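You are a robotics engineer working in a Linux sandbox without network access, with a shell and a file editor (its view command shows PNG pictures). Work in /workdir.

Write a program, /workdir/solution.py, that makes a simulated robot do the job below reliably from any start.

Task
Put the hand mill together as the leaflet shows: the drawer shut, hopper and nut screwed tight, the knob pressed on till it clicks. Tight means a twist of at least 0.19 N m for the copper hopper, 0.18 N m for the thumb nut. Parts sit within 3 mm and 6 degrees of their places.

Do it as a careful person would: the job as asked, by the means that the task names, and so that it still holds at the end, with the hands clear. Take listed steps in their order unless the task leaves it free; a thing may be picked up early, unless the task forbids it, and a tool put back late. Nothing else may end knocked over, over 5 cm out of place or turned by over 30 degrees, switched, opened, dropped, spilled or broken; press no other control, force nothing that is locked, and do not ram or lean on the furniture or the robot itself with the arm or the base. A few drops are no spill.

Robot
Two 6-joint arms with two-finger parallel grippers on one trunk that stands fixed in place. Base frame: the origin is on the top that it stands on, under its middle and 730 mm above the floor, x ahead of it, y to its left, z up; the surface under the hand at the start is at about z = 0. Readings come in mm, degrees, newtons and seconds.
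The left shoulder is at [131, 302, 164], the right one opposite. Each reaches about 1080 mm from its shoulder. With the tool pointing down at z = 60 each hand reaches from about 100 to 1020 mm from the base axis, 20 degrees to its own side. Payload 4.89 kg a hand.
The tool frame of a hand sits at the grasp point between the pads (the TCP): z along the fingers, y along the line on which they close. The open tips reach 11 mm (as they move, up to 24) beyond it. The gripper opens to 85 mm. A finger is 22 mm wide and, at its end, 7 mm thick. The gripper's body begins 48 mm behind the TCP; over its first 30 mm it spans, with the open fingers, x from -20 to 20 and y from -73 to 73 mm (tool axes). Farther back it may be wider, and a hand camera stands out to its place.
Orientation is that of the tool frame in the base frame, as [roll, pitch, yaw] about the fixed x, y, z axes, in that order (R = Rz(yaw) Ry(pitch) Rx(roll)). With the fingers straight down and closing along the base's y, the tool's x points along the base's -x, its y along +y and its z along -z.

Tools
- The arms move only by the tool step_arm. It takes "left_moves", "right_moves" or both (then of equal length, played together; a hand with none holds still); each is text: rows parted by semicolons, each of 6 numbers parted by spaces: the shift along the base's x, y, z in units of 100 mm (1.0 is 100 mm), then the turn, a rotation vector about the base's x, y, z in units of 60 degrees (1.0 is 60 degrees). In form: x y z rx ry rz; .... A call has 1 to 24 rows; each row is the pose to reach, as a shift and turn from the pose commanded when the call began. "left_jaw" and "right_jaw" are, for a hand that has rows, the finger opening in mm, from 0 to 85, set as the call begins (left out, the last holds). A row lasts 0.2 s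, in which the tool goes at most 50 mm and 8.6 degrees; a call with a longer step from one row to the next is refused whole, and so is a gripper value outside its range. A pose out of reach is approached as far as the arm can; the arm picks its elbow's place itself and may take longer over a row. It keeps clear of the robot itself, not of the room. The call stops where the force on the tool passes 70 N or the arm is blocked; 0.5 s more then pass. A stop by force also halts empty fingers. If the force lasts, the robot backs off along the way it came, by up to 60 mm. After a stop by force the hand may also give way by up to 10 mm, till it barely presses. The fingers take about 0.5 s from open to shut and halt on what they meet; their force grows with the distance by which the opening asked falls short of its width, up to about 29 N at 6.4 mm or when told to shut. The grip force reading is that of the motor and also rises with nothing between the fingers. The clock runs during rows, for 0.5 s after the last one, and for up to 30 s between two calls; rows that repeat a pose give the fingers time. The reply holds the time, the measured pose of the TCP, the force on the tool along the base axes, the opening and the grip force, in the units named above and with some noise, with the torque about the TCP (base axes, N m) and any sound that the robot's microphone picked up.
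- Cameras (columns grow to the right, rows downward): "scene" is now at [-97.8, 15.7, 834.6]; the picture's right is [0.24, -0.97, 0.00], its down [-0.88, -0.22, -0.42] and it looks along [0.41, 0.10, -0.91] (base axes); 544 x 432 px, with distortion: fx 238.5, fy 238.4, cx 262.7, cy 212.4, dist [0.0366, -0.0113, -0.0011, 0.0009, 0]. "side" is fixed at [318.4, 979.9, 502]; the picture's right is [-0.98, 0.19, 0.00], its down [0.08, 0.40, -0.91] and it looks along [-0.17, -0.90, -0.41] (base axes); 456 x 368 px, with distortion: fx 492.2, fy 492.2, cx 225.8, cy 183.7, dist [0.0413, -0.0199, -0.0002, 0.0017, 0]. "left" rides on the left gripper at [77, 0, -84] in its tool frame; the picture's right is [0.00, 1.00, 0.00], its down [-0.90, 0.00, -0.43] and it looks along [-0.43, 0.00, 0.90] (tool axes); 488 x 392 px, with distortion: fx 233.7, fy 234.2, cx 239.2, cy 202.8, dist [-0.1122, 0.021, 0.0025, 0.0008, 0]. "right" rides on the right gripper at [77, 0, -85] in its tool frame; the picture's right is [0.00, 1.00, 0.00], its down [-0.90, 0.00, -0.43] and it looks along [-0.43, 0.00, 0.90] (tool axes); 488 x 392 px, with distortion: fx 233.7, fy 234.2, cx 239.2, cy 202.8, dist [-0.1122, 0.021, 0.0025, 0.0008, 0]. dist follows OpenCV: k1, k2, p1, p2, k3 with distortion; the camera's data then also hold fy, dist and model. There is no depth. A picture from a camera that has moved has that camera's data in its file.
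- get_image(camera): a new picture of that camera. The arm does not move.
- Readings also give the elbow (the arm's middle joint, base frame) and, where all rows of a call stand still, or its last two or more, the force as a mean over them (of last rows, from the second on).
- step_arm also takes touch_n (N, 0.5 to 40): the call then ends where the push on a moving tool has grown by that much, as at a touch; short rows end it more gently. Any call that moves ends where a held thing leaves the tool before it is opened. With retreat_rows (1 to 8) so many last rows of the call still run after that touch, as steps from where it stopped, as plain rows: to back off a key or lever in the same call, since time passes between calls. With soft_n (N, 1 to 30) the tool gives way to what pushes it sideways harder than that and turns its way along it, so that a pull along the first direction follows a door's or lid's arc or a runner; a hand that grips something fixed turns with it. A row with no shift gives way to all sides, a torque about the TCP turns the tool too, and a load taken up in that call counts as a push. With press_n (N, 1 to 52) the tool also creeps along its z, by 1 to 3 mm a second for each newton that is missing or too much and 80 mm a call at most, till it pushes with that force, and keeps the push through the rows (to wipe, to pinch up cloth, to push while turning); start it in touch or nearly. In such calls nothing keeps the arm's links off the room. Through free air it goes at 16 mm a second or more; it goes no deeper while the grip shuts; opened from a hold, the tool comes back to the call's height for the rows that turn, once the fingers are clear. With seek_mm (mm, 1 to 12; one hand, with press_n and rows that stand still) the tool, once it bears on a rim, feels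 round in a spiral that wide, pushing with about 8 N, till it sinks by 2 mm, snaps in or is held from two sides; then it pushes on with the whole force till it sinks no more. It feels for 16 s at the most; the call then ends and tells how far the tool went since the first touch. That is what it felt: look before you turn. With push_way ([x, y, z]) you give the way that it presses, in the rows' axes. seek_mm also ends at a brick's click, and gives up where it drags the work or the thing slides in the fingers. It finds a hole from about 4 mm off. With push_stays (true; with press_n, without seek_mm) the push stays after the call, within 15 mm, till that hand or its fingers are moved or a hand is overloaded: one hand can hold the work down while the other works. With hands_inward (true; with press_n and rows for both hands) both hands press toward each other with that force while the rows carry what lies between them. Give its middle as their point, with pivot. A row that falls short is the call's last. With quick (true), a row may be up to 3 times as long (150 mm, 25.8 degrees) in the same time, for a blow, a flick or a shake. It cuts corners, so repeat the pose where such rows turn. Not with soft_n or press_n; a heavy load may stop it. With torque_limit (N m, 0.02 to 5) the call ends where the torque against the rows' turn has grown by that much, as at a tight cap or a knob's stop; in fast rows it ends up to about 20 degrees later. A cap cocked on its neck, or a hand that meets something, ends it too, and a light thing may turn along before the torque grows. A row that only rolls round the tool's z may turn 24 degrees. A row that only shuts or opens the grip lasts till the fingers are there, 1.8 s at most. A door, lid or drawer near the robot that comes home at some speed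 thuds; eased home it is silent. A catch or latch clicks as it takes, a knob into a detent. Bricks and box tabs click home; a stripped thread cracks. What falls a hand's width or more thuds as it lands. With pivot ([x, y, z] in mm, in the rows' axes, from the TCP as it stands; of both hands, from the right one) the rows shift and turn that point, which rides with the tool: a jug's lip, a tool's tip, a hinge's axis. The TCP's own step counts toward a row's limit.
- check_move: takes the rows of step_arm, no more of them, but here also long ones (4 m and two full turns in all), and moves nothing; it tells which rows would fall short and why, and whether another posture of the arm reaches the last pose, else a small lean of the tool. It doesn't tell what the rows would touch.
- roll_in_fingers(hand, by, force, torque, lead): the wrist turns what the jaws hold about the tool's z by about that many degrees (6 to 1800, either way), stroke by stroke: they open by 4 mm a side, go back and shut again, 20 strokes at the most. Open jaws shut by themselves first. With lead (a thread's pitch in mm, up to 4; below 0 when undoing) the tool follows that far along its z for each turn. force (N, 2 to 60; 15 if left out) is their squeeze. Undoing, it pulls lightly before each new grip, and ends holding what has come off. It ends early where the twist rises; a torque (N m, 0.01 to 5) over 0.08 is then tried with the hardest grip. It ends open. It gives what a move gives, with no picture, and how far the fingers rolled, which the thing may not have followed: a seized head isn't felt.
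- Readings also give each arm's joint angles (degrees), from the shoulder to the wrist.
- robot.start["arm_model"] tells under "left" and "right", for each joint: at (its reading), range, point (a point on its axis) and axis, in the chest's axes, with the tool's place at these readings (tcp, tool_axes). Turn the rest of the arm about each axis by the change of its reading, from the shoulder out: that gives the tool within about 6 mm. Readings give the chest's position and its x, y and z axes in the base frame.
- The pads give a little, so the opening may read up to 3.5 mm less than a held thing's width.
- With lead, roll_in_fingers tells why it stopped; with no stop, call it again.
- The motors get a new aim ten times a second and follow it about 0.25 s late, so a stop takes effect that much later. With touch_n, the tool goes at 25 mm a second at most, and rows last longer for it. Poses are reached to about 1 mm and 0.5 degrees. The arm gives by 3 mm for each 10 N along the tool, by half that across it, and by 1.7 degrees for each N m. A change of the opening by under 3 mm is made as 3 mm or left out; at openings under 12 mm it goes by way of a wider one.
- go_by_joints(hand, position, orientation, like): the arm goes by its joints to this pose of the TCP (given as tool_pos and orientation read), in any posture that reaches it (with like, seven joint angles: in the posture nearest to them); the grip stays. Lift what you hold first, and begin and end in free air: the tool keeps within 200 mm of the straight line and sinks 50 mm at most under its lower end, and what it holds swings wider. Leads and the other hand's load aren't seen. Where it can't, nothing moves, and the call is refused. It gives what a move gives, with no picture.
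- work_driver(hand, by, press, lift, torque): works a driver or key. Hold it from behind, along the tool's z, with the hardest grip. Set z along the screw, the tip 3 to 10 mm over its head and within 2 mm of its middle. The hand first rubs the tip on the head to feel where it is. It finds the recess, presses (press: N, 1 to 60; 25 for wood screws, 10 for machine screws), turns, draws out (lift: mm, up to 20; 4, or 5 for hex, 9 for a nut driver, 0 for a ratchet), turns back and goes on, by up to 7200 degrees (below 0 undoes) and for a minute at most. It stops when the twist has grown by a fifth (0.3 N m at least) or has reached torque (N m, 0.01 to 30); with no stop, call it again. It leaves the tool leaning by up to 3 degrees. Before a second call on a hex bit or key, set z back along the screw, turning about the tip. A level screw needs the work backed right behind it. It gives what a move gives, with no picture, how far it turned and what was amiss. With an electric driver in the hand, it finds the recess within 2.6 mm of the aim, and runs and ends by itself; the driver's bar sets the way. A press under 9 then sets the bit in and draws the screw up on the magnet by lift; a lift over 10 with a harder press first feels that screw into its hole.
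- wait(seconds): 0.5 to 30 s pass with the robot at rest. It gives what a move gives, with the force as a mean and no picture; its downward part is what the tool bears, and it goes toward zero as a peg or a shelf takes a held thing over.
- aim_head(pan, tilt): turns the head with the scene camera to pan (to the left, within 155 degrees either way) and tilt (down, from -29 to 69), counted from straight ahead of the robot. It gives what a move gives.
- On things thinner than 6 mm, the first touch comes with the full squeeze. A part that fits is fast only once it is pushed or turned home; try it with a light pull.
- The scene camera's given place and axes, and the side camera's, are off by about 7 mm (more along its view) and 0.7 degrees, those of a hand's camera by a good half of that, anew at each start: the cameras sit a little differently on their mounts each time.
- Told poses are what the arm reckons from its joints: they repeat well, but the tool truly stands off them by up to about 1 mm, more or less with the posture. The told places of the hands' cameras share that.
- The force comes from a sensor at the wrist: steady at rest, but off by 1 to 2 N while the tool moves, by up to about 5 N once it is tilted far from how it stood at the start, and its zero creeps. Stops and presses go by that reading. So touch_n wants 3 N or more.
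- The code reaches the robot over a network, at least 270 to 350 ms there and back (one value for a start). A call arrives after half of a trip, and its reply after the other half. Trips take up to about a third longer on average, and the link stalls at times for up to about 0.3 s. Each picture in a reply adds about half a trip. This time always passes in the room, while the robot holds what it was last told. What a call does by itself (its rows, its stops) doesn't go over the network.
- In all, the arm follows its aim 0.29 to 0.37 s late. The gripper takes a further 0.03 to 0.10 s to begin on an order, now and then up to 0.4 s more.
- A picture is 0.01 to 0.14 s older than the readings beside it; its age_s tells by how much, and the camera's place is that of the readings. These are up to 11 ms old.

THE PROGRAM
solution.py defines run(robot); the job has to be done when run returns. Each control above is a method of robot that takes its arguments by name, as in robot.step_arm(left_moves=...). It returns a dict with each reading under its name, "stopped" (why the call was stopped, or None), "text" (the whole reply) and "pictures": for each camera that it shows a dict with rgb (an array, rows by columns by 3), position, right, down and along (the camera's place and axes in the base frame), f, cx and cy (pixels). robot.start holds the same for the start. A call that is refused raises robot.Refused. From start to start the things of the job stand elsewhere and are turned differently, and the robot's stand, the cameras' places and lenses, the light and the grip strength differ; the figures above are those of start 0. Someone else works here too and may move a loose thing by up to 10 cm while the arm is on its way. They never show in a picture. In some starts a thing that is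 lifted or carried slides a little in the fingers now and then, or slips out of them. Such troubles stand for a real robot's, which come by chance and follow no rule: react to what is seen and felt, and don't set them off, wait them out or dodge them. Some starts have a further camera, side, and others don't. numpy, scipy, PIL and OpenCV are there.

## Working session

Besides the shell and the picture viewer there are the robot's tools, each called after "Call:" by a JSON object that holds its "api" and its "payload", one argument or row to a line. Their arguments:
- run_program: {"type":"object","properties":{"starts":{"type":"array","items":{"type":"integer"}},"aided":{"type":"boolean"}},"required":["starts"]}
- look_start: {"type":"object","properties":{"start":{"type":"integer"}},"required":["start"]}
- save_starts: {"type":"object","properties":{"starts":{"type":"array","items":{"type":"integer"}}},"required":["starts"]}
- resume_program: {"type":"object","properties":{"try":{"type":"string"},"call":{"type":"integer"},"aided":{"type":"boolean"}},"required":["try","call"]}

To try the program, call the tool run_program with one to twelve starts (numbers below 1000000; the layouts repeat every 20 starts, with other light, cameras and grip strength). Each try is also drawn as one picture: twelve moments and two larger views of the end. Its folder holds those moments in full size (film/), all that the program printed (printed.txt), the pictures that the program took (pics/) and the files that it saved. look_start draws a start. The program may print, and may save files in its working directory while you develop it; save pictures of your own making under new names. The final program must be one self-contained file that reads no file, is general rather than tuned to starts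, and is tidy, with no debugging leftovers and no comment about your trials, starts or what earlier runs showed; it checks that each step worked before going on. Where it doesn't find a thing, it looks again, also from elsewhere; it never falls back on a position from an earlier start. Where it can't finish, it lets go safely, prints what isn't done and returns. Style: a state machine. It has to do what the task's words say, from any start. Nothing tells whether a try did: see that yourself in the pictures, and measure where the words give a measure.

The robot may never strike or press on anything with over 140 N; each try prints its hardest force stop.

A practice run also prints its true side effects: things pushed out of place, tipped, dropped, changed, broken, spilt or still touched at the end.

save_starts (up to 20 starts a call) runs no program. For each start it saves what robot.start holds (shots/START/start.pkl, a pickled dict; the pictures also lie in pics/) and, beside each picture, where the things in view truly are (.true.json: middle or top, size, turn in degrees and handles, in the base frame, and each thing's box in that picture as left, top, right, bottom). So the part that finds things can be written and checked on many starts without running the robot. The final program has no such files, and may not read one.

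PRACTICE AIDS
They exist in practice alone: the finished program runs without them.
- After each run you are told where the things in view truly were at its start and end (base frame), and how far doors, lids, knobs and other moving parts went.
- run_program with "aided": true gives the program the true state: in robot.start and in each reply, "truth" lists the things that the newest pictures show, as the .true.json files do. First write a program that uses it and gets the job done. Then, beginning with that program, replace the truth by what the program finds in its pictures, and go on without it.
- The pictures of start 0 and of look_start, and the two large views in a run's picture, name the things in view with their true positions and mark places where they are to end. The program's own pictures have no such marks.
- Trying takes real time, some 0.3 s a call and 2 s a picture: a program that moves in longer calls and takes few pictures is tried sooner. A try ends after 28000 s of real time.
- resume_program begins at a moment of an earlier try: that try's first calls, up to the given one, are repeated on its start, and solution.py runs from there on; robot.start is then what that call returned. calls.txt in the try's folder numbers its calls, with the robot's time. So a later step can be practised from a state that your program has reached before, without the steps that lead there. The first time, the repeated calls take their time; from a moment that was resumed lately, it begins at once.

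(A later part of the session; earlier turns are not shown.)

Call:
{"api": "run_program", "payload": {
  "starts": [40,7,29,10,13,14,15,16,17,18,45,42],
  "aided": true
}}

```text
start 40: the program ran to its end; ended at 1279 s after 520 calls; force stops 0; side effects: none; picture: runs/046_start40/film.png
truly, at the start (base frame, mm): hand mill stand middle [297.0, 102.0, 50.0], turned -91.0 degrees; spice drawer middle [250.0, 253.0, 30.0], turned -91.0 degrees; cone spindle middle [197.0, 369.0, 67.0], turned -167.0 degrees; grinding ring middle [258.0, 422.0, 21.0], turned 0.0 degrees; hopper lid middle [309.0, -52.0, 21.0], turned 80.0 degrees; setting collar middle [426.0, -210.0, 13.0], turned -171.0 degrees; mill crank middle [447.0, 159.0, 11.0], turned -90.0 degrees; mill brush middle [234.0, -165.0, 51.0], turned -91.0 degrees; copper hopper middle [400.0, 292.0, 42.0], turned 33.0 degrees; thumb nut middle [278.0, -161.0, 21.0], turned 9.0 degrees; crank knob middle [139.0, -170.0, 14.0], turned -102.0 degrees; lunch jar leaflet middle [577.0, 320.0, 133.0], turned -90.0 degrees; hand mill leaflet middle [577.0, -120.0, 133.0], turned -90.0 degrees; blue board middle [297.0, 102.0, 6.0], turned -91.0 degrees
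truly, at the end (base frame, mm): hand mill stand middle [296.0, 103.0, 50.0], turned -91.0 degrees; spice drawer middle [293.0, 104.0, 42.0], turned -91.0 degrees; cone spindle middle [311.0, 103.0, 129.0], turned 84.0 degrees; grinding ring middle [311.0, 103.0, 92.0], turned 37.0 degrees; hopper lid middle [311.0, 103.0, 143.0], turned 73.0 degrees; setting collar middle [311.0, 104.0, 158.0], turned -28.0 degrees; mill crank middle [311.0, 65.0, 174.0], turned -91.0 degrees; mill brush middle [280.0, 37.0, 63.0], turned 134.0 degrees; copper hopper middle [311.0, 103.0, 110.0], turned 5.0 degrees; thumb nut middle [311.0, 103.0, 181.0], turned -155.0 degrees; crank knob middle [310.0, 25.0, 188.0], turned -106.0 degrees; lunch jar leaflet middle [577.0, 320.0, 133.0], turned -90.0 degrees; hand mill leaflet middle [577.0, -120.0, 133.0], turned -90.0 degrees
Hitch: the right arm finds no way
END #520 t 1279 cpu 112

start 7: the program ran to its end; ended at 1308 s after 528 calls; force stops 0; side effects: none; picture: runs/046_start7/film.png
truly, at the start (base frame, mm): hand mill stand middle [250.0, 53.0, 50.0], turned -91.0 degrees; spice drawer middle [219.0, 221.0, 30.0], turned 86.0 degrees; cone spindle middle [170.0, 350.0, 67.0], turned 54.0 degrees; grinding ring middle [271.0, 309.0, 24.0], turned -8.0 degrees; hopper lid middle [315.0, -104.0, 21.0], turned -167.0 degrees; setting collar middle [111.0, -128.0, 14.0], turned 62.0 degrees; mill crank middle [241.0, -120.0, 23.0], turned -91.0 degrees; mill brush middle [185.0, -213.0, 51.0], turned -91.0 degrees; copper hopper middle [337.0, 234.0, 42.0], turned -97.0 degrees; thumb nut middle [115.0, -242.0, 21.0], turned 139.0 degrees; crank knob middle [131.0, 62.0, 28.0], turned 24.0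 degrees; lunch jar leaflet middle [527.0, 270.0, 133.0], turned -90.0 degrees; hand mill leaflet middle [514.0, -189.0, 133.0], turned -86.0 degrees
truly, at the end (base frame, mm): hand mill stand middle [250.0, 54.0, 50.0], turned -91.0 degrees; spice drawer middle [247.0, 54.0, 42.0], turned -91.0 degrees; cone spindle middle [265.0, 54.0, 129.0], turned -96.0 degrees; grinding ring middle [265.0, 54.0, 92.0], turned -23.0 degrees; hopper lid middle [264.0, 54.0, 143.0], turned -146.0 degrees; setting collar middle [265.0, 55.0, 158.0], turned 131.0 degrees; mill crank middle [264.0, 16.0, 174.0], turned -90.0 degrees; mill brush middle [233.0, -12.0, 63.0], turned 132.0 degrees; copper hopper middle [265.0, 54.0, 110.0], turned -121.0 degrees; thumb nut middle [265.0, 54.0, 181.0], turned -52.0 degrees; crank knob middle [264.0, -24.0, 189.0], turned 114.0 degrees; lunch jar leaflet middle [527.0, 270.0, 133.0], turned -90.0 degrees; hand mill leaflet middle [514.0, -189.0, 133.0], turned -86.0 degrees
END #528 t 1308 cpu 91

start 29: the program ran to its end; ended at 1116 s after 452 calls; force stops 0; side effects: none; picture: runs/046_start29/film.png
truly, at the start (base frame, mm): hand mill stand middle [300.0, 50.0, 50.0], turned -90.0 degrees; spice drawer middle [252.0, 200.0, 30.0], turned -90.0 degrees; cone spindle middle [238.0, 336.0, 67.0], turned -23.0 degrees; grinding ring middle [385.0, 334.0, 24.0], turned 123.0 degrees; hopper lid middle [359.0, -137.0, 21.0], turned -24.0 degrees; setting collar middle [187.0, -239.0, 17.0], turned -16.0 degrees; mill crank middle [295.0, -123.0, 23.0], turned -90.0 degrees; mill brush middle [240.0, -218.0, 51.0], turned -90.0 degrees; copper hopper middle [380.0, 200.0, 42.0], turned -90.0 degrees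; thumb nut middle [272.0, -259.0, 21.0], turned 142.0 degrees; crank knob middle [173.0, -61.0, 28.0], turned -4.0 degrees; hand mill leaflet middle [557.0, -235.0, 133.0], turned -92.0 degrees; lunch jar leaflet middle [577.0, 270.0, 133.0], turned -90.0 degrees
truly, at the end (base frame, mm): hand mill stand middle [303.0, 50.0, 50.0], turned -89.0 degrees; spice drawer middle [300.0, 49.0, 42.0], turned -89.0 degrees; cone spindle middle [318.0, 51.0, 129.0], turned 176.0 degrees; grinding ring middle [318.0, 50.0, 92.0], turned 80.0 degrees; hopper lid middle [318.0, 51.0, 143.0], turned 3.0 degrees; setting collar middle [318.0, 51.0, 158.0], turned -163.0 degrees; mill crank middle [319.0, 13.0, 174.0], turned -89.0 degrees; mill brush middle [289.0, -16.0, 63.0], turned 151.0 degrees; copper hopper middle [318.0, 50.0, 110.0], turned -111.0 degrees; thumb nut middle [318.0, 51.0, 181.0], turned 3.0 degrees; crank knob middle [320.0, -27.0, 189.0], turned 39.0 degrees; lunch jar leaflet middle [577.0, 270.0, 133.0], turned -90.0 degrees; hand mill leaflet middle [557.0, -235.0, 133.0], turned -92.0 degrees
END #452 t 1116 cpu 68

start 10: the program ran to its end; ended at 1133 s after 452 calls; force stops 0; side effects: none; picture: runs/046_start10/film.png
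truly, at the start (base frame, mm): hand mill stand middle [406.0, -58.0, 50.0], turned -172.0 degrees; spice drawer middle [302.0, 100.0, 30.0], turned -90.0 degrees; cone spindle middle [237.0, 187.0, 67.0], turned 104.0 degrees; grinding ring middle [342.0, 229.0, 24.0], turned 76.0 degrees; hopper lid middle [474.0, -226.0, 21.0], turned 5.0 degrees; setting collar middle [215.0, -213.0, 14.0], turned -155.0 degrees; mill crank middle [345.0, -223.0, 23.0], turned -90.0 degrees; mill brush middle [290.0, -318.0, 51.0], turned -90.0 degrees; copper hopper middle [463.0, 100.0, 42.0], turned -68.0 degrees; thumb nut middle [234.0, -327.0, 21.0], turned -76.0 degrees; crank knob middle [186.0, -154.0, 13.0], turned 91.0 degrees; hand mill leaflet middle [627.0, -270.0, 133.0], turned -90.0 degrees; lunch jar leaflet middle [627.0, 170.0, 133.0], turned -90.0 degrees; blue board middle [350.0, -50.0, 6.0], turned -90.0 degrees
truly, at the end (base frame, mm): hand mill stand middle [406.0, -58.0, 50.0], turned -173.0 degrees; spice drawer middle [405.0, -55.0, 42.0], turned -173.0 degrees; cone spindle middle [409.0, -73.0, 129.0], turned -89.0 degrees; grinding ring middle [408.0, -73.0, 92.0], turned 46.0 degrees; hopper lid middle [408.0, -73.0, 143.0], turned 11.0 degrees; setting collar middle [409.0, -73.0, 158.0], turned 14.0 degrees; mill crank middle [371.0, -77.0, 174.0], turned -174.0 degrees; mill brush middle [339.0, -52.0, 63.0], turned 98.0 degrees; copper hopper middle [408.0, -73.0, 110.0], turned -64.0 degrees; thumb nut middle [409.0, -73.0, 181.0], turned 18.0 degrees; crank knob middle [331.0, -81.0, 189.0], turned 96.0 degrees; hand mill leaflet middle [627.0, -270.0, 133.0], turned -90.0 degrees; lunch jar leaflet middle [627.0, 170.0, 133.0],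 turned -90.0 degrees
Hitch: the knob is not to be seen in the mill
Hitch: the knob is not to be seen in the mill
Hitch: the knob is not to be seen in the mill
END #452 t 1132 cpu 80

start 13: the program ran to its end; ended at 893 s after 383 calls; force stops 0; side effects: none; picture: runs/046_start13/film.png
truly, at the start (base frame, mm): hand mill stand middle [300.0, -50.0, 50.0], turned -90.0 degrees; spice drawer middle [252.0, 100.0, 30.0], turned -90.0 degrees; cone spindle middle [418.0, 337.0, 10.0], turned 11.0 degrees; grinding ring middle [323.0, 230.0, 24.0], turned 140.0 degrees; hopper lid middle [376.0, -225.0, 21.0], turned -65.0 degrees; setting collar middle [299.0, -309.0, 17.0], turned 59.0 degrees; mill crank middle [416.0, -106.0, 23.0], turned -96.0 degrees; mill brush middle [240.0, -318.0, 51.0], turned -90.0 degrees; copper hopper middle [400.0, 113.0, 42.0], turned -5.0 degrees; thumb nut middle [156.0, -372.0, 9.0], turned -140.0 degrees; crank knob middle [422.0, -352.0, 28.0], turned -154.0 degrees; lunch jar leaflet middle [577.0, 170.0, 133.0], turned -90.0 degrees; hand mill leaflet middle [581.0, -312.0, 133.0], turned -91.0 degrees
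truly, at the end (base frame, mm): hand mill stand middle [300.0, -50.0, 50.0], turned -90.0 degrees; spice drawer middle [297.0, -50.0, 42.0], turned -90.0 degrees; cone spindle middle [315.0, -49.0, 129.0], turned -26.0 degrees; grinding ring middle [314.0, -50.0, 92.0], turned 102.0 degrees; hopper lid middle [315.0, -49.0, 143.0], turned -34.0 degrees; setting collar middle [314.0, -50.0, 159.0], turned 105.0 degrees; mill crank middle [332.0, -15.0, 171.0], turned 64.0 degrees; mill brush middle [240.0, -318.0, 51.0], turned -90.0 degrees; copper hopper middle [315.0, -50.0, 110.0], turned -19.0 degrees; thumb nut middle [156.0, -372.0, 9.0], turned -140.0 degrees; crank knob middle [422.0, -352.0, 28.0], turned -154.0 degrees; hand mill leaflet middle [581.0, -312.0, 133.0], turned -91.0 degrees; lunch jar leaflet middle [577.0, 170.0, 133.0], turned -90.0 degrees
Hitch: the fingers did not close on the brush
Hitch: the fingers did not close on the brush
Hitch: the fingers did not close on the brush
Hitch: the fingers did not close on the brush
Hitch: the fingers did not close on the brush
Hitch: the fingers did not close on the brush
Hitch: the fingers did not close on the brush
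Not done: put the nut in
Not done: screw the nut tight on the held crank
Not done: turn the crank to its place
Not done: put the knob in
Not done: press the knob on till it clicks
Not done: put the brush in
Not done: look the mill over
END #383 t 892 cpu 75

start 14: the program ran to its end; ended at 660 s after 282 calls; force stops 0; side effects: none; picture: runs/046_start14/film.png
truly, at the start (base frame, mm): hand mill stand middle [250.0, -50.0, 50.0], turned -90.0 degrees; spice drawer middle [200.0, 123.0, 30.0], turned 126.0 degrees; cone spindle middle [44.0, -67.0, 10.0], turned 88.0 degrees; grinding ring middle [326.0, 186.0, 24.0], turned -45.0 degrees; hopper lid middle [262.0, -264.0, 21.0], turned -4.0 degrees; setting collar middle [268.0, -365.0, 14.0], turned -167.0 degrees; mill crank middle [397.0, -197.0, 11.0], turned -88.0 degrees; mill brush middle [190.0, -318.0, 51.0], turned -90.0 degrees; copper hopper middle [316.0, 103.0, 42.0], turned -180.0 degrees; thumb nut middle [111.0, -180.0, 15.0], turned 29.0 degrees; crank knob middle [379.0, -310.0, 28.0], turned 37.0 degrees; lunch jar leaflet middle [527.0, 170.0, 133.0], turned -90.0 degrees; hand mill leaflet middle [522.0, -296.0, 133.0], turned -92.0 degrees; blue board middle [250.0, -50.0, 6.0], turned -90.0 degrees
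truly, at the end (base frame, mm): hand mill stand middle [250.0, -50.0, 50.0], turned -90.0 degrees; spice drawer middle [169.0, 130.0, 30.0], turned 180.0 degrees; cone spindle middle [44.0, -67.0, 10.0], turned 88.0 degrees; grinding ring middle [326.0, 186.0, 24.0], turned -45.0 degrees; hopper lid middle [262.0, -264.0, 21.0], turned -4.0 degrees; setting collar middle [268.0, -365.0, 14.0], turned -167.0 degrees; mill crank middle [397.0, -197.0, 11.0], turned -88.0 degrees; mill brush middle [190.0, -318.0, 51.0], turned -90.0 degrees; copper hopper middle [316.0, 103.0, 42.0], turned -180.0 degrees; thumb nut middle [110.0, -180.0, 15.0], turned 29.0 degrees; crank knob middle [379.0, -310.0, 28.0], turned 37.0 degrees; hand mill leaflet middle [522.0, -296.0, 133.0], turned -92.0 degrees; lunch jar leaflet middle [527.0, 170.0, 133.0], turned -90.0 degrees
Hitch: the drawer slipped out of the fingers
Not done: put the drawer in
Not done: shut the drawer
Not done: put the spindle in
Not done: put the ring in
Not done: put the hopper in
Not done: screw the hopper tight
Not done: put the lid in
Not done: put the collar in
Not done: put the crank in
Not done: put the nut in
Not done: screw the nut tight on the held crank
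Not done: turn the crank to its place
Not done: put the knob in
Not done: press the knob on till it clicks
Not done: put the brush in
Not done: look the mill over
END #282 t 660 cpu 125

start 15: the program ran to its end; ended at 1193 s after 453 calls; force stops 0; side effects: none; picture: runs/046_start15/film.png
truly, at the start (base frame, mm): hand mill stand middle [228.0, 54.0, 50.0], turned 104.0 degrees; spice drawer middle [202.0, 200.0, 30.0], turned -90.0 degrees; cone spindle middle [438.0, 328.0, 49.0], turned -67.0 degrees; grinding ring middle [297.0, 337.0, 24.0], turned -13.0 degrees; hopper lid middle [372.0, -97.0, 21.0], turned -7.0 degrees; setting collar middle [286.0, -267.0, 13.0], turned 37.0 degrees; mill crank middle [248.0, -157.0, 23.0], turned -90.0 degrees; mill brush middle [190.0, -218.0, 51.0], turned -90.0 degrees; copper hopper middle [376.0, 248.0, 42.0], turned 61.0 degrees; thumb nut middle [107.0, -92.0, 9.0], turned -80.0 degrees; crank knob middle [354.0, -251.0, 28.0], turned -42.0 degrees; hand mill leaflet middle [527.0, -189.0, 133.0], turned -92.0 degrees; lunch jar leaflet middle [527.0, 270.0, 133.0], turned -90.0 degrees
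truly, at the end (base frame, mm): hand mill stand middle [227.0, 54.0, 50.0], turned 104.0 degrees; spice drawer middle [230.0, 54.0, 42.0], turned 104.0 degrees; cone spindle middle [213.0, 50.0, 129.0], turned -80.0 degrees; grinding ring middle [213.0, 51.0, 92.0], turned -57.0 degrees; hopper lid middle [213.0, 50.0, 143.0], turned 20.0 degrees; setting collar middle [213.0, 50.0, 158.0], turned 16.0 degrees; mill crank middle [203.0, 86.0, 174.0], turned 105.0 degrees; mill brush middle [225.0, 122.0, 63.0], turned -17.0 degrees; copper hopper middle [213.0, 50.0, 110.0], turned 30.0 degrees; thumb nut middle [213.0, 50.0, 181.0], turned -33.0 degrees; crank knob middle [192.0, 125.0, 188.0], turned 63.0 degrees; lunch jar leaflet middle [527.0, 270.0, 133.0], turned -90.0 degrees; hand mill leaflet middle [527.0, -189.0, 133.0], turned -92.0 degrees
Hitch: the knob is not to be seen in the mill
END #453 t 1193 cpu 101

start 16: the program ran to its end; ended at 643 s after 289 calls; force stops 0; side effects: none; picture: runs/046_start16/film.png
truly, at the start (base frame, mm): hand mill stand middle [314.0, 83.0, 50.0], turned -96.0 degrees; spice drawer middle [354.0, 278.0, 30.0], turned 179.0 degrees; cone spindle middle [152.0, 316.0, 10.0], turned 87.0 degrees; grinding ring middle [264.0, 403.0, 24.0], turned 121.0 degrees; hopper lid middle [436.0, -79.0, 21.0], turned 84.0 degrees; setting collar middle [336.0, -192.0, 17.0], turned -4.0 degrees; mill crank middle [338.0, -83.0, 23.0], turned -92.0 degrees; mill brush middle [279.0, -175.0, 51.0], turned -92.0 degrees; copper hopper middle [450.0, 223.0, 42.0], turned -157.0 degrees; thumb nut middle [246.0, -52.0, 21.0], turned 123.0 degrees; crank knob middle [187.0, -124.0, 13.0], turned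 -87.0 degrees; lunch jar leaflet middle [627.0, 320.0, 133.0], turned -90.0 degrees; hand mill leaflet middle [620.0, -136.0, 133.0], turned -90.0 degrees; blue board middle [351.0, 90.0, 6.0], turned -92.0 degrees
truly, at the end (base frame, mm): hand mill stand middle [314.0, 83.0, 50.0], turned -96.0 degrees; spice drawer middle [312.0, 85.0, 42.0], turned -96.0 degrees; cone spindle middle [319.0, 270.0, 22.0], turned 87.0 degrees; grinding ring middle [264.0, 403.0, 24.0], turned 121.0 degrees; hopper lid middle [436.0, -79.0, 21.0], turned 84.0 degrees; setting collar middle [336.0, -192.0, 17.0], turned -4.0 degrees; mill crank middle [338.0, -83.0, 23.0], turned -92.0 degrees; mill brush middle [279.0, -175.0, 51.0], turned -92.0 degrees; copper hopper middle [450.0, 223.0, 42.0], turned -157.0 degrees; thumb nut middle [246.0, -52.0, 21.0], turned 123.0 degrees; crank knob middle [187.0, -124.0, 13.0], turned -87.0 degrees; lunch jar leaflet middle [627.0, 320.0, 133.0], turned -90.0 degrees; hand mill leaflet middle [620.0, -136.0, 133.0], turned -90.0 degrees
Not done: put the spindle in
Not done: put the ring in
Not done: put the hopper in
Not done: screw the hopper tight
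Not done: put the lid in
Not done: put the collar in
Not done: put the crank in
Not done: put the nut in
Not done: screw the nut tight on the held crank
Not done: turn the crank to its place
Not done: put the knob in
Not done: press the knob on till it clicks
Not done: put the brush in
Not done: look the mill over
END #289 t 643 cpu 84

start 17: the program ran to its end; ended at 557 s after 269 calls; force stops 0; side effects: none; picture: runs/046_start17/film.png
truly, at the start (base frame, mm): hand mill stand middle [389.0, -30.0, 50.0], turned -7.0 degrees; spice drawer middle [303.0, 139.0, 30.0], turned -92.0 degrees; cone spindle middle [220.0, -69.0, 67.0], turned 8.0 degrees; grinding ring middle [242.0, 20.0, 24.0], turned 27.0 degrees; hopper lid middle [415.0, -165.0, 21.0], turned -92.0 degrees; setting collar middle [324.0, -295.0, 17.0], turned 100.0 degrees; mill crank middle [334.0, -185.0, 23.0], turned -92.0 degrees; mill brush middle [275.0, -278.0, 51.0], turned -92.0 degrees; copper hopper middle [404.0, 112.0, 42.0], turned -4.0 degrees; thumb nut middle [462.0, -248.0, 21.0], turned 95.0 degrees; crank knob middle [263.0, -234.0, 28.0], turned 9.0 degrees; lunch jar leaflet middle [627.0, 220.0, 133.0], turned -90.0 degrees; hand mill leaflet middle [607.0, -224.0, 133.0], turned -89.0 degrees; blue board middle [346.0, -13.0, 6.0], turned -92.0 degrees
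truly, at the end (base frame, mm): hand mill stand middle [388.0, -25.0, 50.0], turned -8.0 degrees; spice drawer middle [387.0, -28.0, 42.0], turned -8.0 degrees; cone spindle middle [270.0, 128.0, 67.0], turned 57.0 degrees; grinding ring middle [242.0, 20.0, 24.0], turned 27.0 degrees; hopper lid middle [415.0, 246.0, 21.0], turned -48.0 degrees; setting collar middle [324.0, -295.0, 17.0], turned 100.0 degrees; mill crank middle [295.0, 250.0, 23.0], turned 60.0 degrees; mill brush middle [276.0, -278.0, 51.0], turned -92.0 degrees; copper hopper middle [404.0, 112.0, 42.0], turned -4.0 degrees; thumb nut middle [462.0, -248.0, 21.0], turned 95.0 degrees; crank knob middle [263.0, -234.0, 28.0], turned 9.0 degrees; hand mill leaflet middle [607.0, -224.0, 133.0], turned -89.0 degrees; lunch jar leaflet middle [627.0, 220.0, 133.0], turned -90.0 degrees
ow lies on the row's line, as far along as the tool got
Hitch: the right hand met something: stopped in row 4 (right hand): the force on the tool changed by as much as was asked; the commanded pose now lies on the row's line, as far along as the tool got
Hitch: the right hand met something: stopped in row 4 (right hand): the force on the tool changed by as much as was asked; the commanded pose now lies on the row's line, as far along as the tool got
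Hitch: the right hand met something: stopped in row 3 (right hand): the force on the tool changed by as much as was asked; the commanded pose now lies on the row's line, as far along as the tool got
Hitch: the right hand met something: stopped in row 3 (right hand): the force on the tool changed by as much as was asked; the commanded pose now lies on the row's line, as far along as the tool got
Hitch: the right hand met something: stopped in row 4 (right hand): the force on the tool changed by as much as was asked; the commanded pose now lies on the row's line, as far along as the tool got
Hitch: the right hand met something: stopped in row 4 (right hand): the force on the tool changed by as much as was asked; the commanded pose now lies on the row's line, as far along as the tool got
Hitch: the right hand met something: stopped in row 4 (right hand): the force on the tool changed by as much as was asked; the commanded pose now lies on the row's line, as far along as the tool got
Hitch: the right hand met something: stopped in row 4 (right hand): the force on the tool changed by as much as was asked; the commanded pose now lies on the row's line, as far along as the tool got
Hitch: the right hand met something: stopped in row 4 (right hand): the force on the tool changed by as much as was asked; the commanded pose now lies on the row's line, as far along as the tool got
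Hitch: the right hand met something: stopped in row 4 (right hand): the force on the tool changed by as much as was asked; the commanded pose now lies on the row's line, as far along as the tool got
Not done: put the spindle in
Not done: put the ring in
Not done: put the hopper in
Not done: screw the hopper tight
Not done: put the lid in
Not done: put the collar in
Not done: put the crank in
Not done: put the nut in
Not done: screw the nut tight on the held crank
Not done: turn the crank to its place
Not done: put the knob in
Not done: press the knob on till it clicks
Not done: put the brush in
Not done: look the mill over
END #269 t 556 cpu 44

start 18: the program ran to its end; ended at 1029 s after 405 calls; force stops 0; side effects: none; picture: runs/046_start18/film.png
truly, at the start (base frame, mm): hand mill stand middle [300.0, -100.0, 50.0], turned -90.0 degrees; spice drawer middle [252.0, 50.0, 30.0], turned -90.0 degrees; cone spindle middle [399.0, 208.0, 67.0], turned -70.0 degrees; grinding ring middle [272.0, 174.0, 24.0], turned -80.0 degrees; hopper lid middle [437.0, -303.0, 19.0], turned -79.0 degrees; setting collar middle [438.0, -374.0, 13.0], turned 30.0 degrees; mill crank middle [295.0, -273.0, 23.0], turned -90.0 degrees; mill brush middle [240.0, -368.0, 51.0], turned -90.0 degrees; copper hopper middle [389.0, 107.0, 42.0], turned 177.0 degrees; thumb nut middle [159.0, -338.0, 15.0], turned -101.0 degrees; crank knob middle [187.0, -260.0, 28.0], turned 65.0 degrees; lunch jar leaflet middle [577.0, 120.0, 133.0], turned -90.0 degrees; hand mill leaflet middle [578.0, -336.0, 133.0], turned -90.0 degrees; blue board middle [300.0, -100.0, 6.0], turned -90.0 degrees
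truly, at the end (base frame, mm): hand mill stand middle [299.0, -100.0, 50.0], turned -90.0 degrees; spice drawer middle [296.0, -100.0, 42.0], turned -90.0 degrees; cone spindle middle [314.0, -100.0, 129.0], turned -116.0 degrees; grinding ring middle [315.0, -100.0, 92.0], turned -100.0 degrees; hopper lid middle [314.0, -100.0, 143.0], turned -47.0 degrees; setting collar middle [314.0, -100.0, 159.0], turned -147.0 degrees; mill crank middle [331.0, -65.0, 171.0], turned 64.0 degrees; mill brush middle [240.0, -368.0, 51.0], turned -90.0 degrees; copper hopper middle [314.0, -100.0, 110.0], turned 165.0 degrees; thumb nut middle [159.0, -338.0, 14.0], turned -102.0 degrees; crank knob middle [380.0, -358.0, 28.0], turned 77.0 degrees; hand mill leaflet middle [578.0, -336.0, 133.0], turned -90.0 degrees; lunch jar leaflet middle [577.0, 120.0, 133.0], turned -90.0 degrees
Hitch: no hand can take the nut
Hitch: no hand can take the nut
Hitch: the fingers did not close on the brush
Hitch: no hand can take the nut
Hitch: no hand can take the nut
Hitch: the fingers did not close on the brush
Hitch: the fingers did not close on the brush
Not done: put the nut in
Not done: screw the nut tight on the held crank
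Not done: turn the crank to its place
Not done: put the knob in
Not done: press the knob on till it clicks
Not done: put the brush in
Not done: look the mill over
END #405 t 1029 cpu 113

start 45: the program ran to its end; ended at 1579 s after 642 calls; force stops 0; side effects: none; picture: runs/046_start45/film.png
truly, at the start (base frame, mm): hand mill stand middle [250.0, -50.0, 50.0], turned -90.0 degrees; spice drawer middle [202.0, 100.0, 30.0], turned -90.0 degrees; cone spindle middle [224.0, 346.0, 10.0], turned 178.0 degrees; grinding ring middle [229.0, 187.0, 24.0], turned -79.0 degrees; hopper lid middle [322.0, -264.0, 21.0], turned -26.0 degrees; setting collar middle [121.0, -137.0, 17.0], turned -115.0 degrees; mill crank middle [221.0, -231.0, 23.0], turned 104.0 degrees; mill brush middle [190.0, -318.0, 51.0], turned -90.0 degrees; copper hopper middle [342.0, 101.0, 42.0], turned -113.0 degrees; thumb nut middle [79.0, 152.0, 9.0], turned -103.0 degrees; crank knob middle [251.0, -324.0, 28.0], turned -19.0 degrees; hand mill leaflet middle [506.0, -335.0, 133.0], turned -87.0 degrees; lunch jar leaflet middle [527.0, 170.0, 133.0], turned -90.0 degrees; blue board middle [250.0, -50.0, 6.0], turned -90.0 degrees
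truly, at the end (base frame, mm): hand mill stand middle [255.0, -49.0, 50.0], turned -91.0 degrees; spice drawer middle [252.0, -49.0, 42.0], turned -91.0 degrees; cone spindle middle [270.0, -49.0, 129.0], turned 174.0 degrees; grinding ring middle [270.0, -50.0, 92.0], turned -132.0 degrees; hopper lid middle [270.0, -49.0, 143.0], turned 20.0 degrees; setting collar middle [270.0, -49.0, 158.0], turned 128.0 degrees; mill crank middle [269.0, -87.0, 174.0], turned -91.0 degrees; mill brush middle [239.0, -115.0, 63.0], turned 114.0 degrees; copper hopper middle [270.0, -50.0, 110.0], turned -116.0 degrees; thumb nut middle [270.0, -49.0, 181.0], turned -119.0 degrees; crank knob middle [268.0, -127.0, 189.0], turned 55.0 degrees; hand mill leaflet middle [506.0, -335.0, 133.0], turned -87.0 degrees; lunch jar leaflet middle [527.0, 170.0, 133.0], turned -90.0 degrees
END #642 t 1579 cpu 123

start 42: the program ran to its end; ended at 1315 s after 517 calls; force stops 0; side effects: none; picture: runs/046_start42/film.png
truly, at the start (base frame, mm): hand mill stand middle [350.0, -50.0, 50.0], turned -90.0 degrees; spice drawer middle [297.0, 126.0, 30.0], turned 125.0 degrees; cone spindle middle [396.0, 338.0, 10.0], turned 1.0 degrees; grinding ring middle [443.0, 185.0, 24.0], turned -115.0 degrees; hopper lid middle [488.0, -209.0, 18.0], turned -83.0 degrees; setting collar middle [226.0, -74.0, 17.0], turned -146.0 degrees; mill crank middle [306.0, -215.0, 23.0], turned -96.0 degrees; mill brush middle [290.0, -318.0, 51.0], turned -90.0 degrees; copper hopper middle [426.0, 86.0, 42.0], turned 19.0 degrees; thumb nut middle [390.0, -335.0, 21.0], turned -112.0 degrees; crank knob middle [498.0, -338.0, 13.0], turned -87.0 degrees; lunch jar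 leaflet middle [627.0, 170.0, 133.0], turned -90.0 degrees; hand mill leaflet middle [627.0, -270.0, 133.0], turned -90.0 degrees; blue board middle [350.0, -50.0, 6.0], turned -90.0 degrees
truly, at the end (base frame, mm): hand mill stand middle [354.0, -51.0, 50.0], turned -89.0 degrees; spice drawer middle [351.0, -50.0, 42.0], turned -89.0 degrees; cone spindle middle [369.0, -50.0, 129.0], turned -95.0 degrees; grinding ring middle [369.0, -50.0, 92.0], turned -178.0 degrees; hopper lid middle [369.0, -50.0, 143.0], turned -50.0 degrees; setting collar middle [369.0, -50.0, 158.0], turned 43.0 degrees; mill crank middle [369.0, -88.0, 174.0], turned -90.0 degrees; mill brush middle [340.0, -117.0, 63.0], turned 178.0 degrees; copper hopper middle [369.0, -51.0, 110.0], turned -1.0 degrees; thumb nut middle [369.0, -50.0, 181.0], turned 115.0 degrees; crank knob middle [369.0, -128.0, 189.0], turned 177.0 degrees; hand mill leaflet middle [627.0, -270.0, 133.0], turned -90.0 degrees; lunch jar leaflet middle [627.0, 170.0, 133.0], turned -90.0 degrees
END #517 t 1315 cpu 86
```

```bash
cd /workdir; cat dev/lg.sh; dev/lg.sh 46 13 295 335 170 | head -30; echo; dev/lg.sh 46 14 60 150 170 | head -50
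```

```text
#!/bin/bash
# lg.sh RUN START FROM TO : log lines between two call numbers
f=$(ls /workdir/runs/$(printf %03d $1)_start$2/log.txt)
awk -v a=$3 -v b=$4 '{ if (match($0,/#[0-9]+/)) n=substr($0,RSTART+1,RLENGTH-1)+0; if (n>=a && n<=b) print }' $f | grep -v "jaw': 0.0.*: None" | sed 's/stopped in row \([0-9]*\) ([a-z]* hand): the force on the tool changed by as[a-z ]*/touch r\1/; s/np.float64//g' | cut -c1-${5:-170}
    #296 note nut [156.2, -372.2, 8.1] err [0.2, -0.2, -0.9] tilt 0/0 sc 0.65 0.63
[TAKE nut] #296 t 685 cpu 57
    plan ('brush', 'right', 'lean', 0, 'open', 35.8, 'aside')
    #299 refit brush True err [-0.1, -0.2, -1.6] tilt 0/0 sc 0.74
Hitch: the fingers did not close on the brush
[RECOVER nut] #305 t 706 cpu 59
[FIND nut] #306 t 708 cpu 59
    search {'nut': 0.6}
    #310 note nut [155.5, -372.2, 8.1] err [-0.5, -0.2, -0.9] tilt 0/0 sc 0.62 0.62
[TAKE nut] #310 t 716 cpu 59
    plan ('brush', 'right', 'lean', 0, 'open', 35.8, 'aside')
    #312 refit brush True err [-0.3, 0.2, -1.6] tilt 0/0 sc 0.74
Hitch: the fingers did not close on the brush
[RECOVER nut] #318 t 733 cpu 61
[FIND nut] #319 t 735 cpu 61
    search {'nut': 0.48}
    #324 note nut [157.4, -372.8, 8.1] err [1.4, -0.8, -0.9] tilt 0/0 sc 0.55 0.51
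[TAKE nut] #324 t 745 cpu 62
    plan ('brush', 'right', 'lean', 0, 'open', 35.8, 'aside')
    #327 refit brush True err [-0.2, -0.3, -1.6] tilt 0/0 sc 0.77
Hitch: the fingers did not close on the brush
[RECOVER nut] #333 t 768 cpu 65
[FIND nut] #334 t 770 cpu 65
    search {'nut': 0.59}

    #63 take True gap 56.2
[SET drawer] #63 t 190 cpu 61
    #70 load drawer moved [0.2, 0.1] err [0.1, 1.1, 0.3] tilt 1/1 yaw 0.1 sc 0.67 0.71
    bring spin None lean -1 gap 56.2
      #73 step_arm left {'touch_n': 4} at [160.9, 196.0, 38.1] F [-1.0, 0.2, 0.7]: touch r6| 
    #73 feel short 0.6
    #73 note drawer [169.1, 210.3, 29.9]
[TAKE drawer] #75 t 214 cpu 62
    plan ('drawer', 'left', 'lean', 0, 'open', 78, 'aside')
    #82 note drawer [168.9, 210.2, 29.4] err [-0.1, 0.2, -0.6] tilt 0/0 yaw -0.0 sc 0.46 0.74 0.73
[TAKE drawer] #82 t 232 cpu 74
    plan ('drawer', 'left', 'lean', 0, 'open', 78, 'aside')
    #84 refit drawer True err [-0.1, 0.2, -0.6] tilt 0/0 yaw -0.0 sc 0.79
    #90 take True gap 56.2
[SET drawer] #90 t 261 cpu 76
    #96 load drawer moved [0.2, 0.3] err [0.8, 0.8, -0.5] tilt 0/1 yaw -0.0 sc 0.72 0.72
    bring spin None lean 0 gap 56.2
      #99 step_arm left {'touch_n': 4} at [161.1, 195.9, 37.6] F [-0.6, 0.4, 0.8]: touch r6| 
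    #99 feel short 0.1
    #99 note drawer [169.4, 210.1, 29.5]
[TAKE drawer] #101 t 278 cpu 77
    plan ('drawer', 'left', 'lean', 0, 'open', 78, 'aside')
    #103 refit drawer True err [0.1, 0.4, -0.5] tilt 0/0 yaw 0.1 sc 0.79
    #109 take True gap 56.2
[SET drawer] #109 t 294 cpu 79
    #115 load drawer moved [0.5, 0.7] err [0.1, 0.0, -0.2] tilt 1/1 yaw -0.0 sc 0.63 0.72
    bring spin None lean 0 gap 56.2
      #120 step_arm left {'touch_n': 4} at [160.9, 195.2, 37.8] F [0.0, -0.2, 0.8]: touch r6| 
    #120 feel short 0.5
    #120 note drawer [169.6, 210.1, 29.9]
[TAKE drawer] #122 t 312 cpu 79
    plan ('drawer', 'left', 'lean', 0, 'open', 78, 'aside')
    #129 note drawer [169.8, 211.0, 29.3] err [-0.2, 1.0, -0.7] tilt 0/0 yaw -0.0 sc 0.43 0.76 0.76
[TAKE drawer] #129 t 332 cpu 91
    plan ('drawer', 'left', 'lean', 0, 'open', 78, 'aside')
    #131 refit drawer True err [-0.2, 1.0, -0.7] tilt 0/0 yaw 0.0 sc 0.79
    #137 take True gap 56.2
[SET drawer] #137 t 359 cpu 93
    #143 load drawer moved [0.1, 0.2] err [0.5, 0.4, 0.2] tilt 0/0 yaw -0.2 sc 0.69 0.71
    bring spin None lean 0 gap 56.2
      #148 step_arm left {'touch_n': 4} at [160.9, 196.5, 43.1] F [-0.6, -0.5, -0.9]: touch r4| 
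    #148 feel short 5.6
    #148 note drawer [169.2, 211.0, 35.0]
[TAKE drawer] #150 t 377 cpu 93
    plan ('drawer', 'left', 'lean', 0, 'open', 78, 'aside')
```

```bash
cd /workdir; dev/lg.sh 46 16 100 200 170 | head -40; echo;  dev/lg.sh 46 17 150 225 200 | head -45
```

```text
    #100 note spindle [151.3, 316.0, 9.6] err [-0.7, -0.0, -0.4] tilt 97/97 sc 0.30 0.61 0.60
[TAKE spindle] #100 t 244 cpu 53
    plan ('spindle', 'left', 'lean', -26, 'open', 20.2, 'aside')
    #104 refit spindle True err [-0.8, -0.1, -0.4] tilt 97/97 sc 0.57
    #110 take True gap 12.8
[SET spindle] #110 t 272 cpu 55
    #118 load spindle moved [0.1, 0.1] err [-1.5, 0.9, 0.5] tilt 97/96 sc 0.49 0.37
    bring spin None lean -23 gap 12.8
      #123 step_arm left {'touch_n': 4} at [305.3, 261.6, 43.2] F [-0.6, 0.0, -0.2]: touch r6| 
    #123 feel short -0.1
    #123 note spindle [298.2, 273.7, 21.5]
[TAKE spindle] #125 t 302 cpu 55
    plan ('spindle', 'left', 'lean', 3, 'open', 34.2, 'aside')
    #132 note spindle [295.6, 272.6, 21.5] err [-0.4, 0.6, -0.5] tilt 97/97 sc 0.18 0.62 0.62
[TAKE spindle] #132 t 322 cpu 59
    plan ('spindle', 'left', 'lean', 4, 'open', 34.2, 'aside')
    #135 refit spindle True err [-0.3, 0.5, -0.5] tilt 97/97 sc 0.59
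    #141 take True gap 12.8
[SET spindle] #141 t 347 cpu 61
    #147 load spindle moved [0.0, 0.1] err [-1.2, 0.4, 0.7] tilt 97/97 sc 0.47 0.53
    bring spin None lean 3 gap 12.8
      #152 step_arm left {'touch_n': 4} at [312.3, 273.0, 40.6] F [-0.1, 0.1, 0.4]: touch r6| 
    #152 feel short -0.1
    #152 note spindle [318.2, 273.0, 21.5]
[TAKE spindle] #154 t 368 cpu 61
    plan ('spindle', 'left', 'lean', 3, 'open', 34.2, 'aside')
    #160 note spindle [319.1, 273.1, 21.5] err [-0.9, 0.1, -0.5] tilt 97/97 sc 0.18 0.64 0.63
[TAKE spindle] #160 t 384 cpu 64
    plan ('spindle', 'left', 'lean', 8, 'open', 34.2, 'aside')
    #162 refit spindle True err [-1.0, -0.1, -0.5] tilt 97/97 sc 0.63
    #166 take True gap 12.8
[SET spindle] #166 t 402 cpu 65
    #172 load spindle moved [0.1, 0.4] err [-0.6, 0.1, -0.6] tilt 97/97 sc 0.48 0.57
    bring spin None lean 3 gap 12.8
      #177 step_arm left {'touch_n': 4} at [312.2, 272.9, 40.6] F [-0.4, 0.4, -0.7]: touch r6| 
    #177 feel short -0.1
    #177 note spindle [318.2, 272.9, 21.4]
[TAKE spindle] #179 t 421 cpu 65
    plan ('spindle', 'left', 'lean', 3, 'open', 34.2, 'aside')
    #185 note spindle [317.9, 271.4, 21.6] err [-1.1, -0.6, -0.4] tilt 97/97 sc 0.23 0.66 0.66

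    #152 take True gap 12.8
[SET spindle] #152 t 354 cpu 36
      #154 step_arm right {'touch_n': 6} at [389.6, -9.4, 180.1] F [-0.4, -0.5, -1.4]: touch r2| 
Hitch: the right hand met something: touch r2; the commanded pose now lies on the row's line, as far along as the tool got
[RECOVER spindle] #154 t 358 cpu 37
    #160 load spindle moved [0.0, 0.0] err [3.9, 2.3, 19.7] tilt 0/18 sc 0.23 0.28
    bring spin None lean 0 gap 12.8
      #161 step_arm right {'touch_n': 6} at [358.2, -192.1, 106.7] F [-0.1, -0.2, 0.2]: touch r3| 
Hitch: the right hand met something: touch r3; the commanded pose now lies on the row's line, as far along as the tool got
[RECOVER spindle] #161 t 368 cpu 37
    #167 load spindle moved [0.0, 0.1] err [0.2, 5.0, 19.0] tilt 0/19 sc 0.23 0.32
    bring spin None lean 0 gap 12.8
      #168 step_arm right {'touch_n': 6} at [269.3, 132.2, 106.6] F [-0.1, -0.5, 0.1]: touch r3| 
Hitch: the right hand met something: touch r3; the commanded pose now lies on the row's line, as far along as the tool got
[RECOVER spindle] #168 t 379 cpu 37
    #175 load spindle moved [0.0, 0.2] err [2.6, -4.4, 19.0] tilt 1/20 sc 0.26 0.33
    bring spin None lean 1 gap 12.8
      #176 step_arm right {'touch_n': 6} at [357.8, -192.3, 106.1] F [-0.5, -0.9, -1.1]: touch r3| 
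Hitch: the right hand met something: touch r3; the commanded pose now lies on the row's line, as far along as the tool got
[RECOVER spindle] #176 t 393 cpu 38
    #182 load spindle moved [6.9, 6.7] err [-0.6, -1.1, 18.9] tilt 6/21 sc 0.24 0.39
    #188 load spindle moved [0.0, 0.2] err [-0.0, 0.3, 19.1] tilt 0/27 sc 0.40 0.43
    bring spin None lean 7 gap 12.8
      #189 step_arm right {'touch_n': 6} at [278.2, 136.1, 103.7] F [-0.1, -0.2, -1.6]: touch r4| 
Hitch: the right hand met something: touch r4; the commanded pose now lies on the row's line, as far along as the tool got
[RECOVER spindle] #189 t 413 cpu 39
    #195 load spindle moved [0.0, 0.1] err [0.5, -0.1, 18.6] tilt 0/30 sc 0.37 0.38
    bring spin None lean 7 gap 12.8
      #196 step_arm right {'touch_n': 6} at [365.7, -197.2, 102.5] F [0.0, -0.4, -1.7]: touch r4| 
Hitch: the right hand met something: touch r4; the commanded pose now lies on the row's line, as far along as the tool got
[RECOVER spindle] #196 t 425 cpu 39
    #203 load spindle moved [0.0, 0.2] err [-0.4, 1.0, 18.8] tilt 1/27 sc 0.40 0.41
    bring spin None lean 7 gap 12.8
      #204 step_arm right {'touch_n': 6} at [262.1, 136.0, 103.6] F [-0.7, -0.6, -0.9]: touch r4| 
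Hitch: the right hand met something: touch r4; the commanded pose now lies on the row's line, as far along as the tool got
[RECOVER spindle] #204 t 441 cpu 40
    #209 load spindle moved [0.0, 0.0] err [1.8, -2.1, 19.8] tilt 0/15 sc 0.34 0.39
    bring spin None lean 7 gap 12.8
      #210 step_arm right {'touch_n': 6} at [353.6, -183.8, 106.2] F [-0.7, -0.3, 1.0]: touch r3| 
Hitch: the right hand met something: touch r3; the commanded pose now lies on the row's line, as far along as the tool got
[RECOVER spindle] #210 t 451 cpu 40
    #215 load spindle moved [0.0, 0.1] err [-0.7, 3.3, 20.0] tilt 0/16 sc 0.35 0.41
    bring spin None lean 7 gap 12.8
      #216 step_arm right {'touch_n': 6} at [271.0, 122.4, 106.2] F [0.4, -1.0, 0.7]: touch r3| 
Hitch: the right hand met something: touch r3; the commanded pose now lies on the row's line, as far along as the tool got
```

```bash
cd /workdir; ls; wc -l src/*; cat go
```

```text
dev
go
pics
runs
shots
solution.py
src
start0
tt.py
    98 src/10_geometry.py
     6 src/15_stuff.py
   201 src/20_shapes.py
    88 src/25_parts.py
   158 src/30_robot.py
   249 src/40_vision.py
   267 src/45_search.py
   270 src/50_motion.py
   302 src/55_bench.py
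   351 src/60_grasps.py
   321 src/70_hands.py
   242 src/80_job.py
  2553 total
#!/bin/bash
# go [RUN N [stop-expr]] : build with the spy, optionally resuming a saved state
cd /workdir; : > /tmp/res.py
if [ -n "$1" ] && [ "$1" != - ]; then echo "RESUME='$(ls -d /workdir/runs/$(printf %03d $1)_*)/state_$2.pkl'" > /tmp/res.py; cat /tmp/res.py; fi
if [ -n "$3" ]; then echo "STOP=lambda job: $3" >> /tmp/res.py; fi
python3 dev/build.py dev/spy.py /tmp/res.py
```

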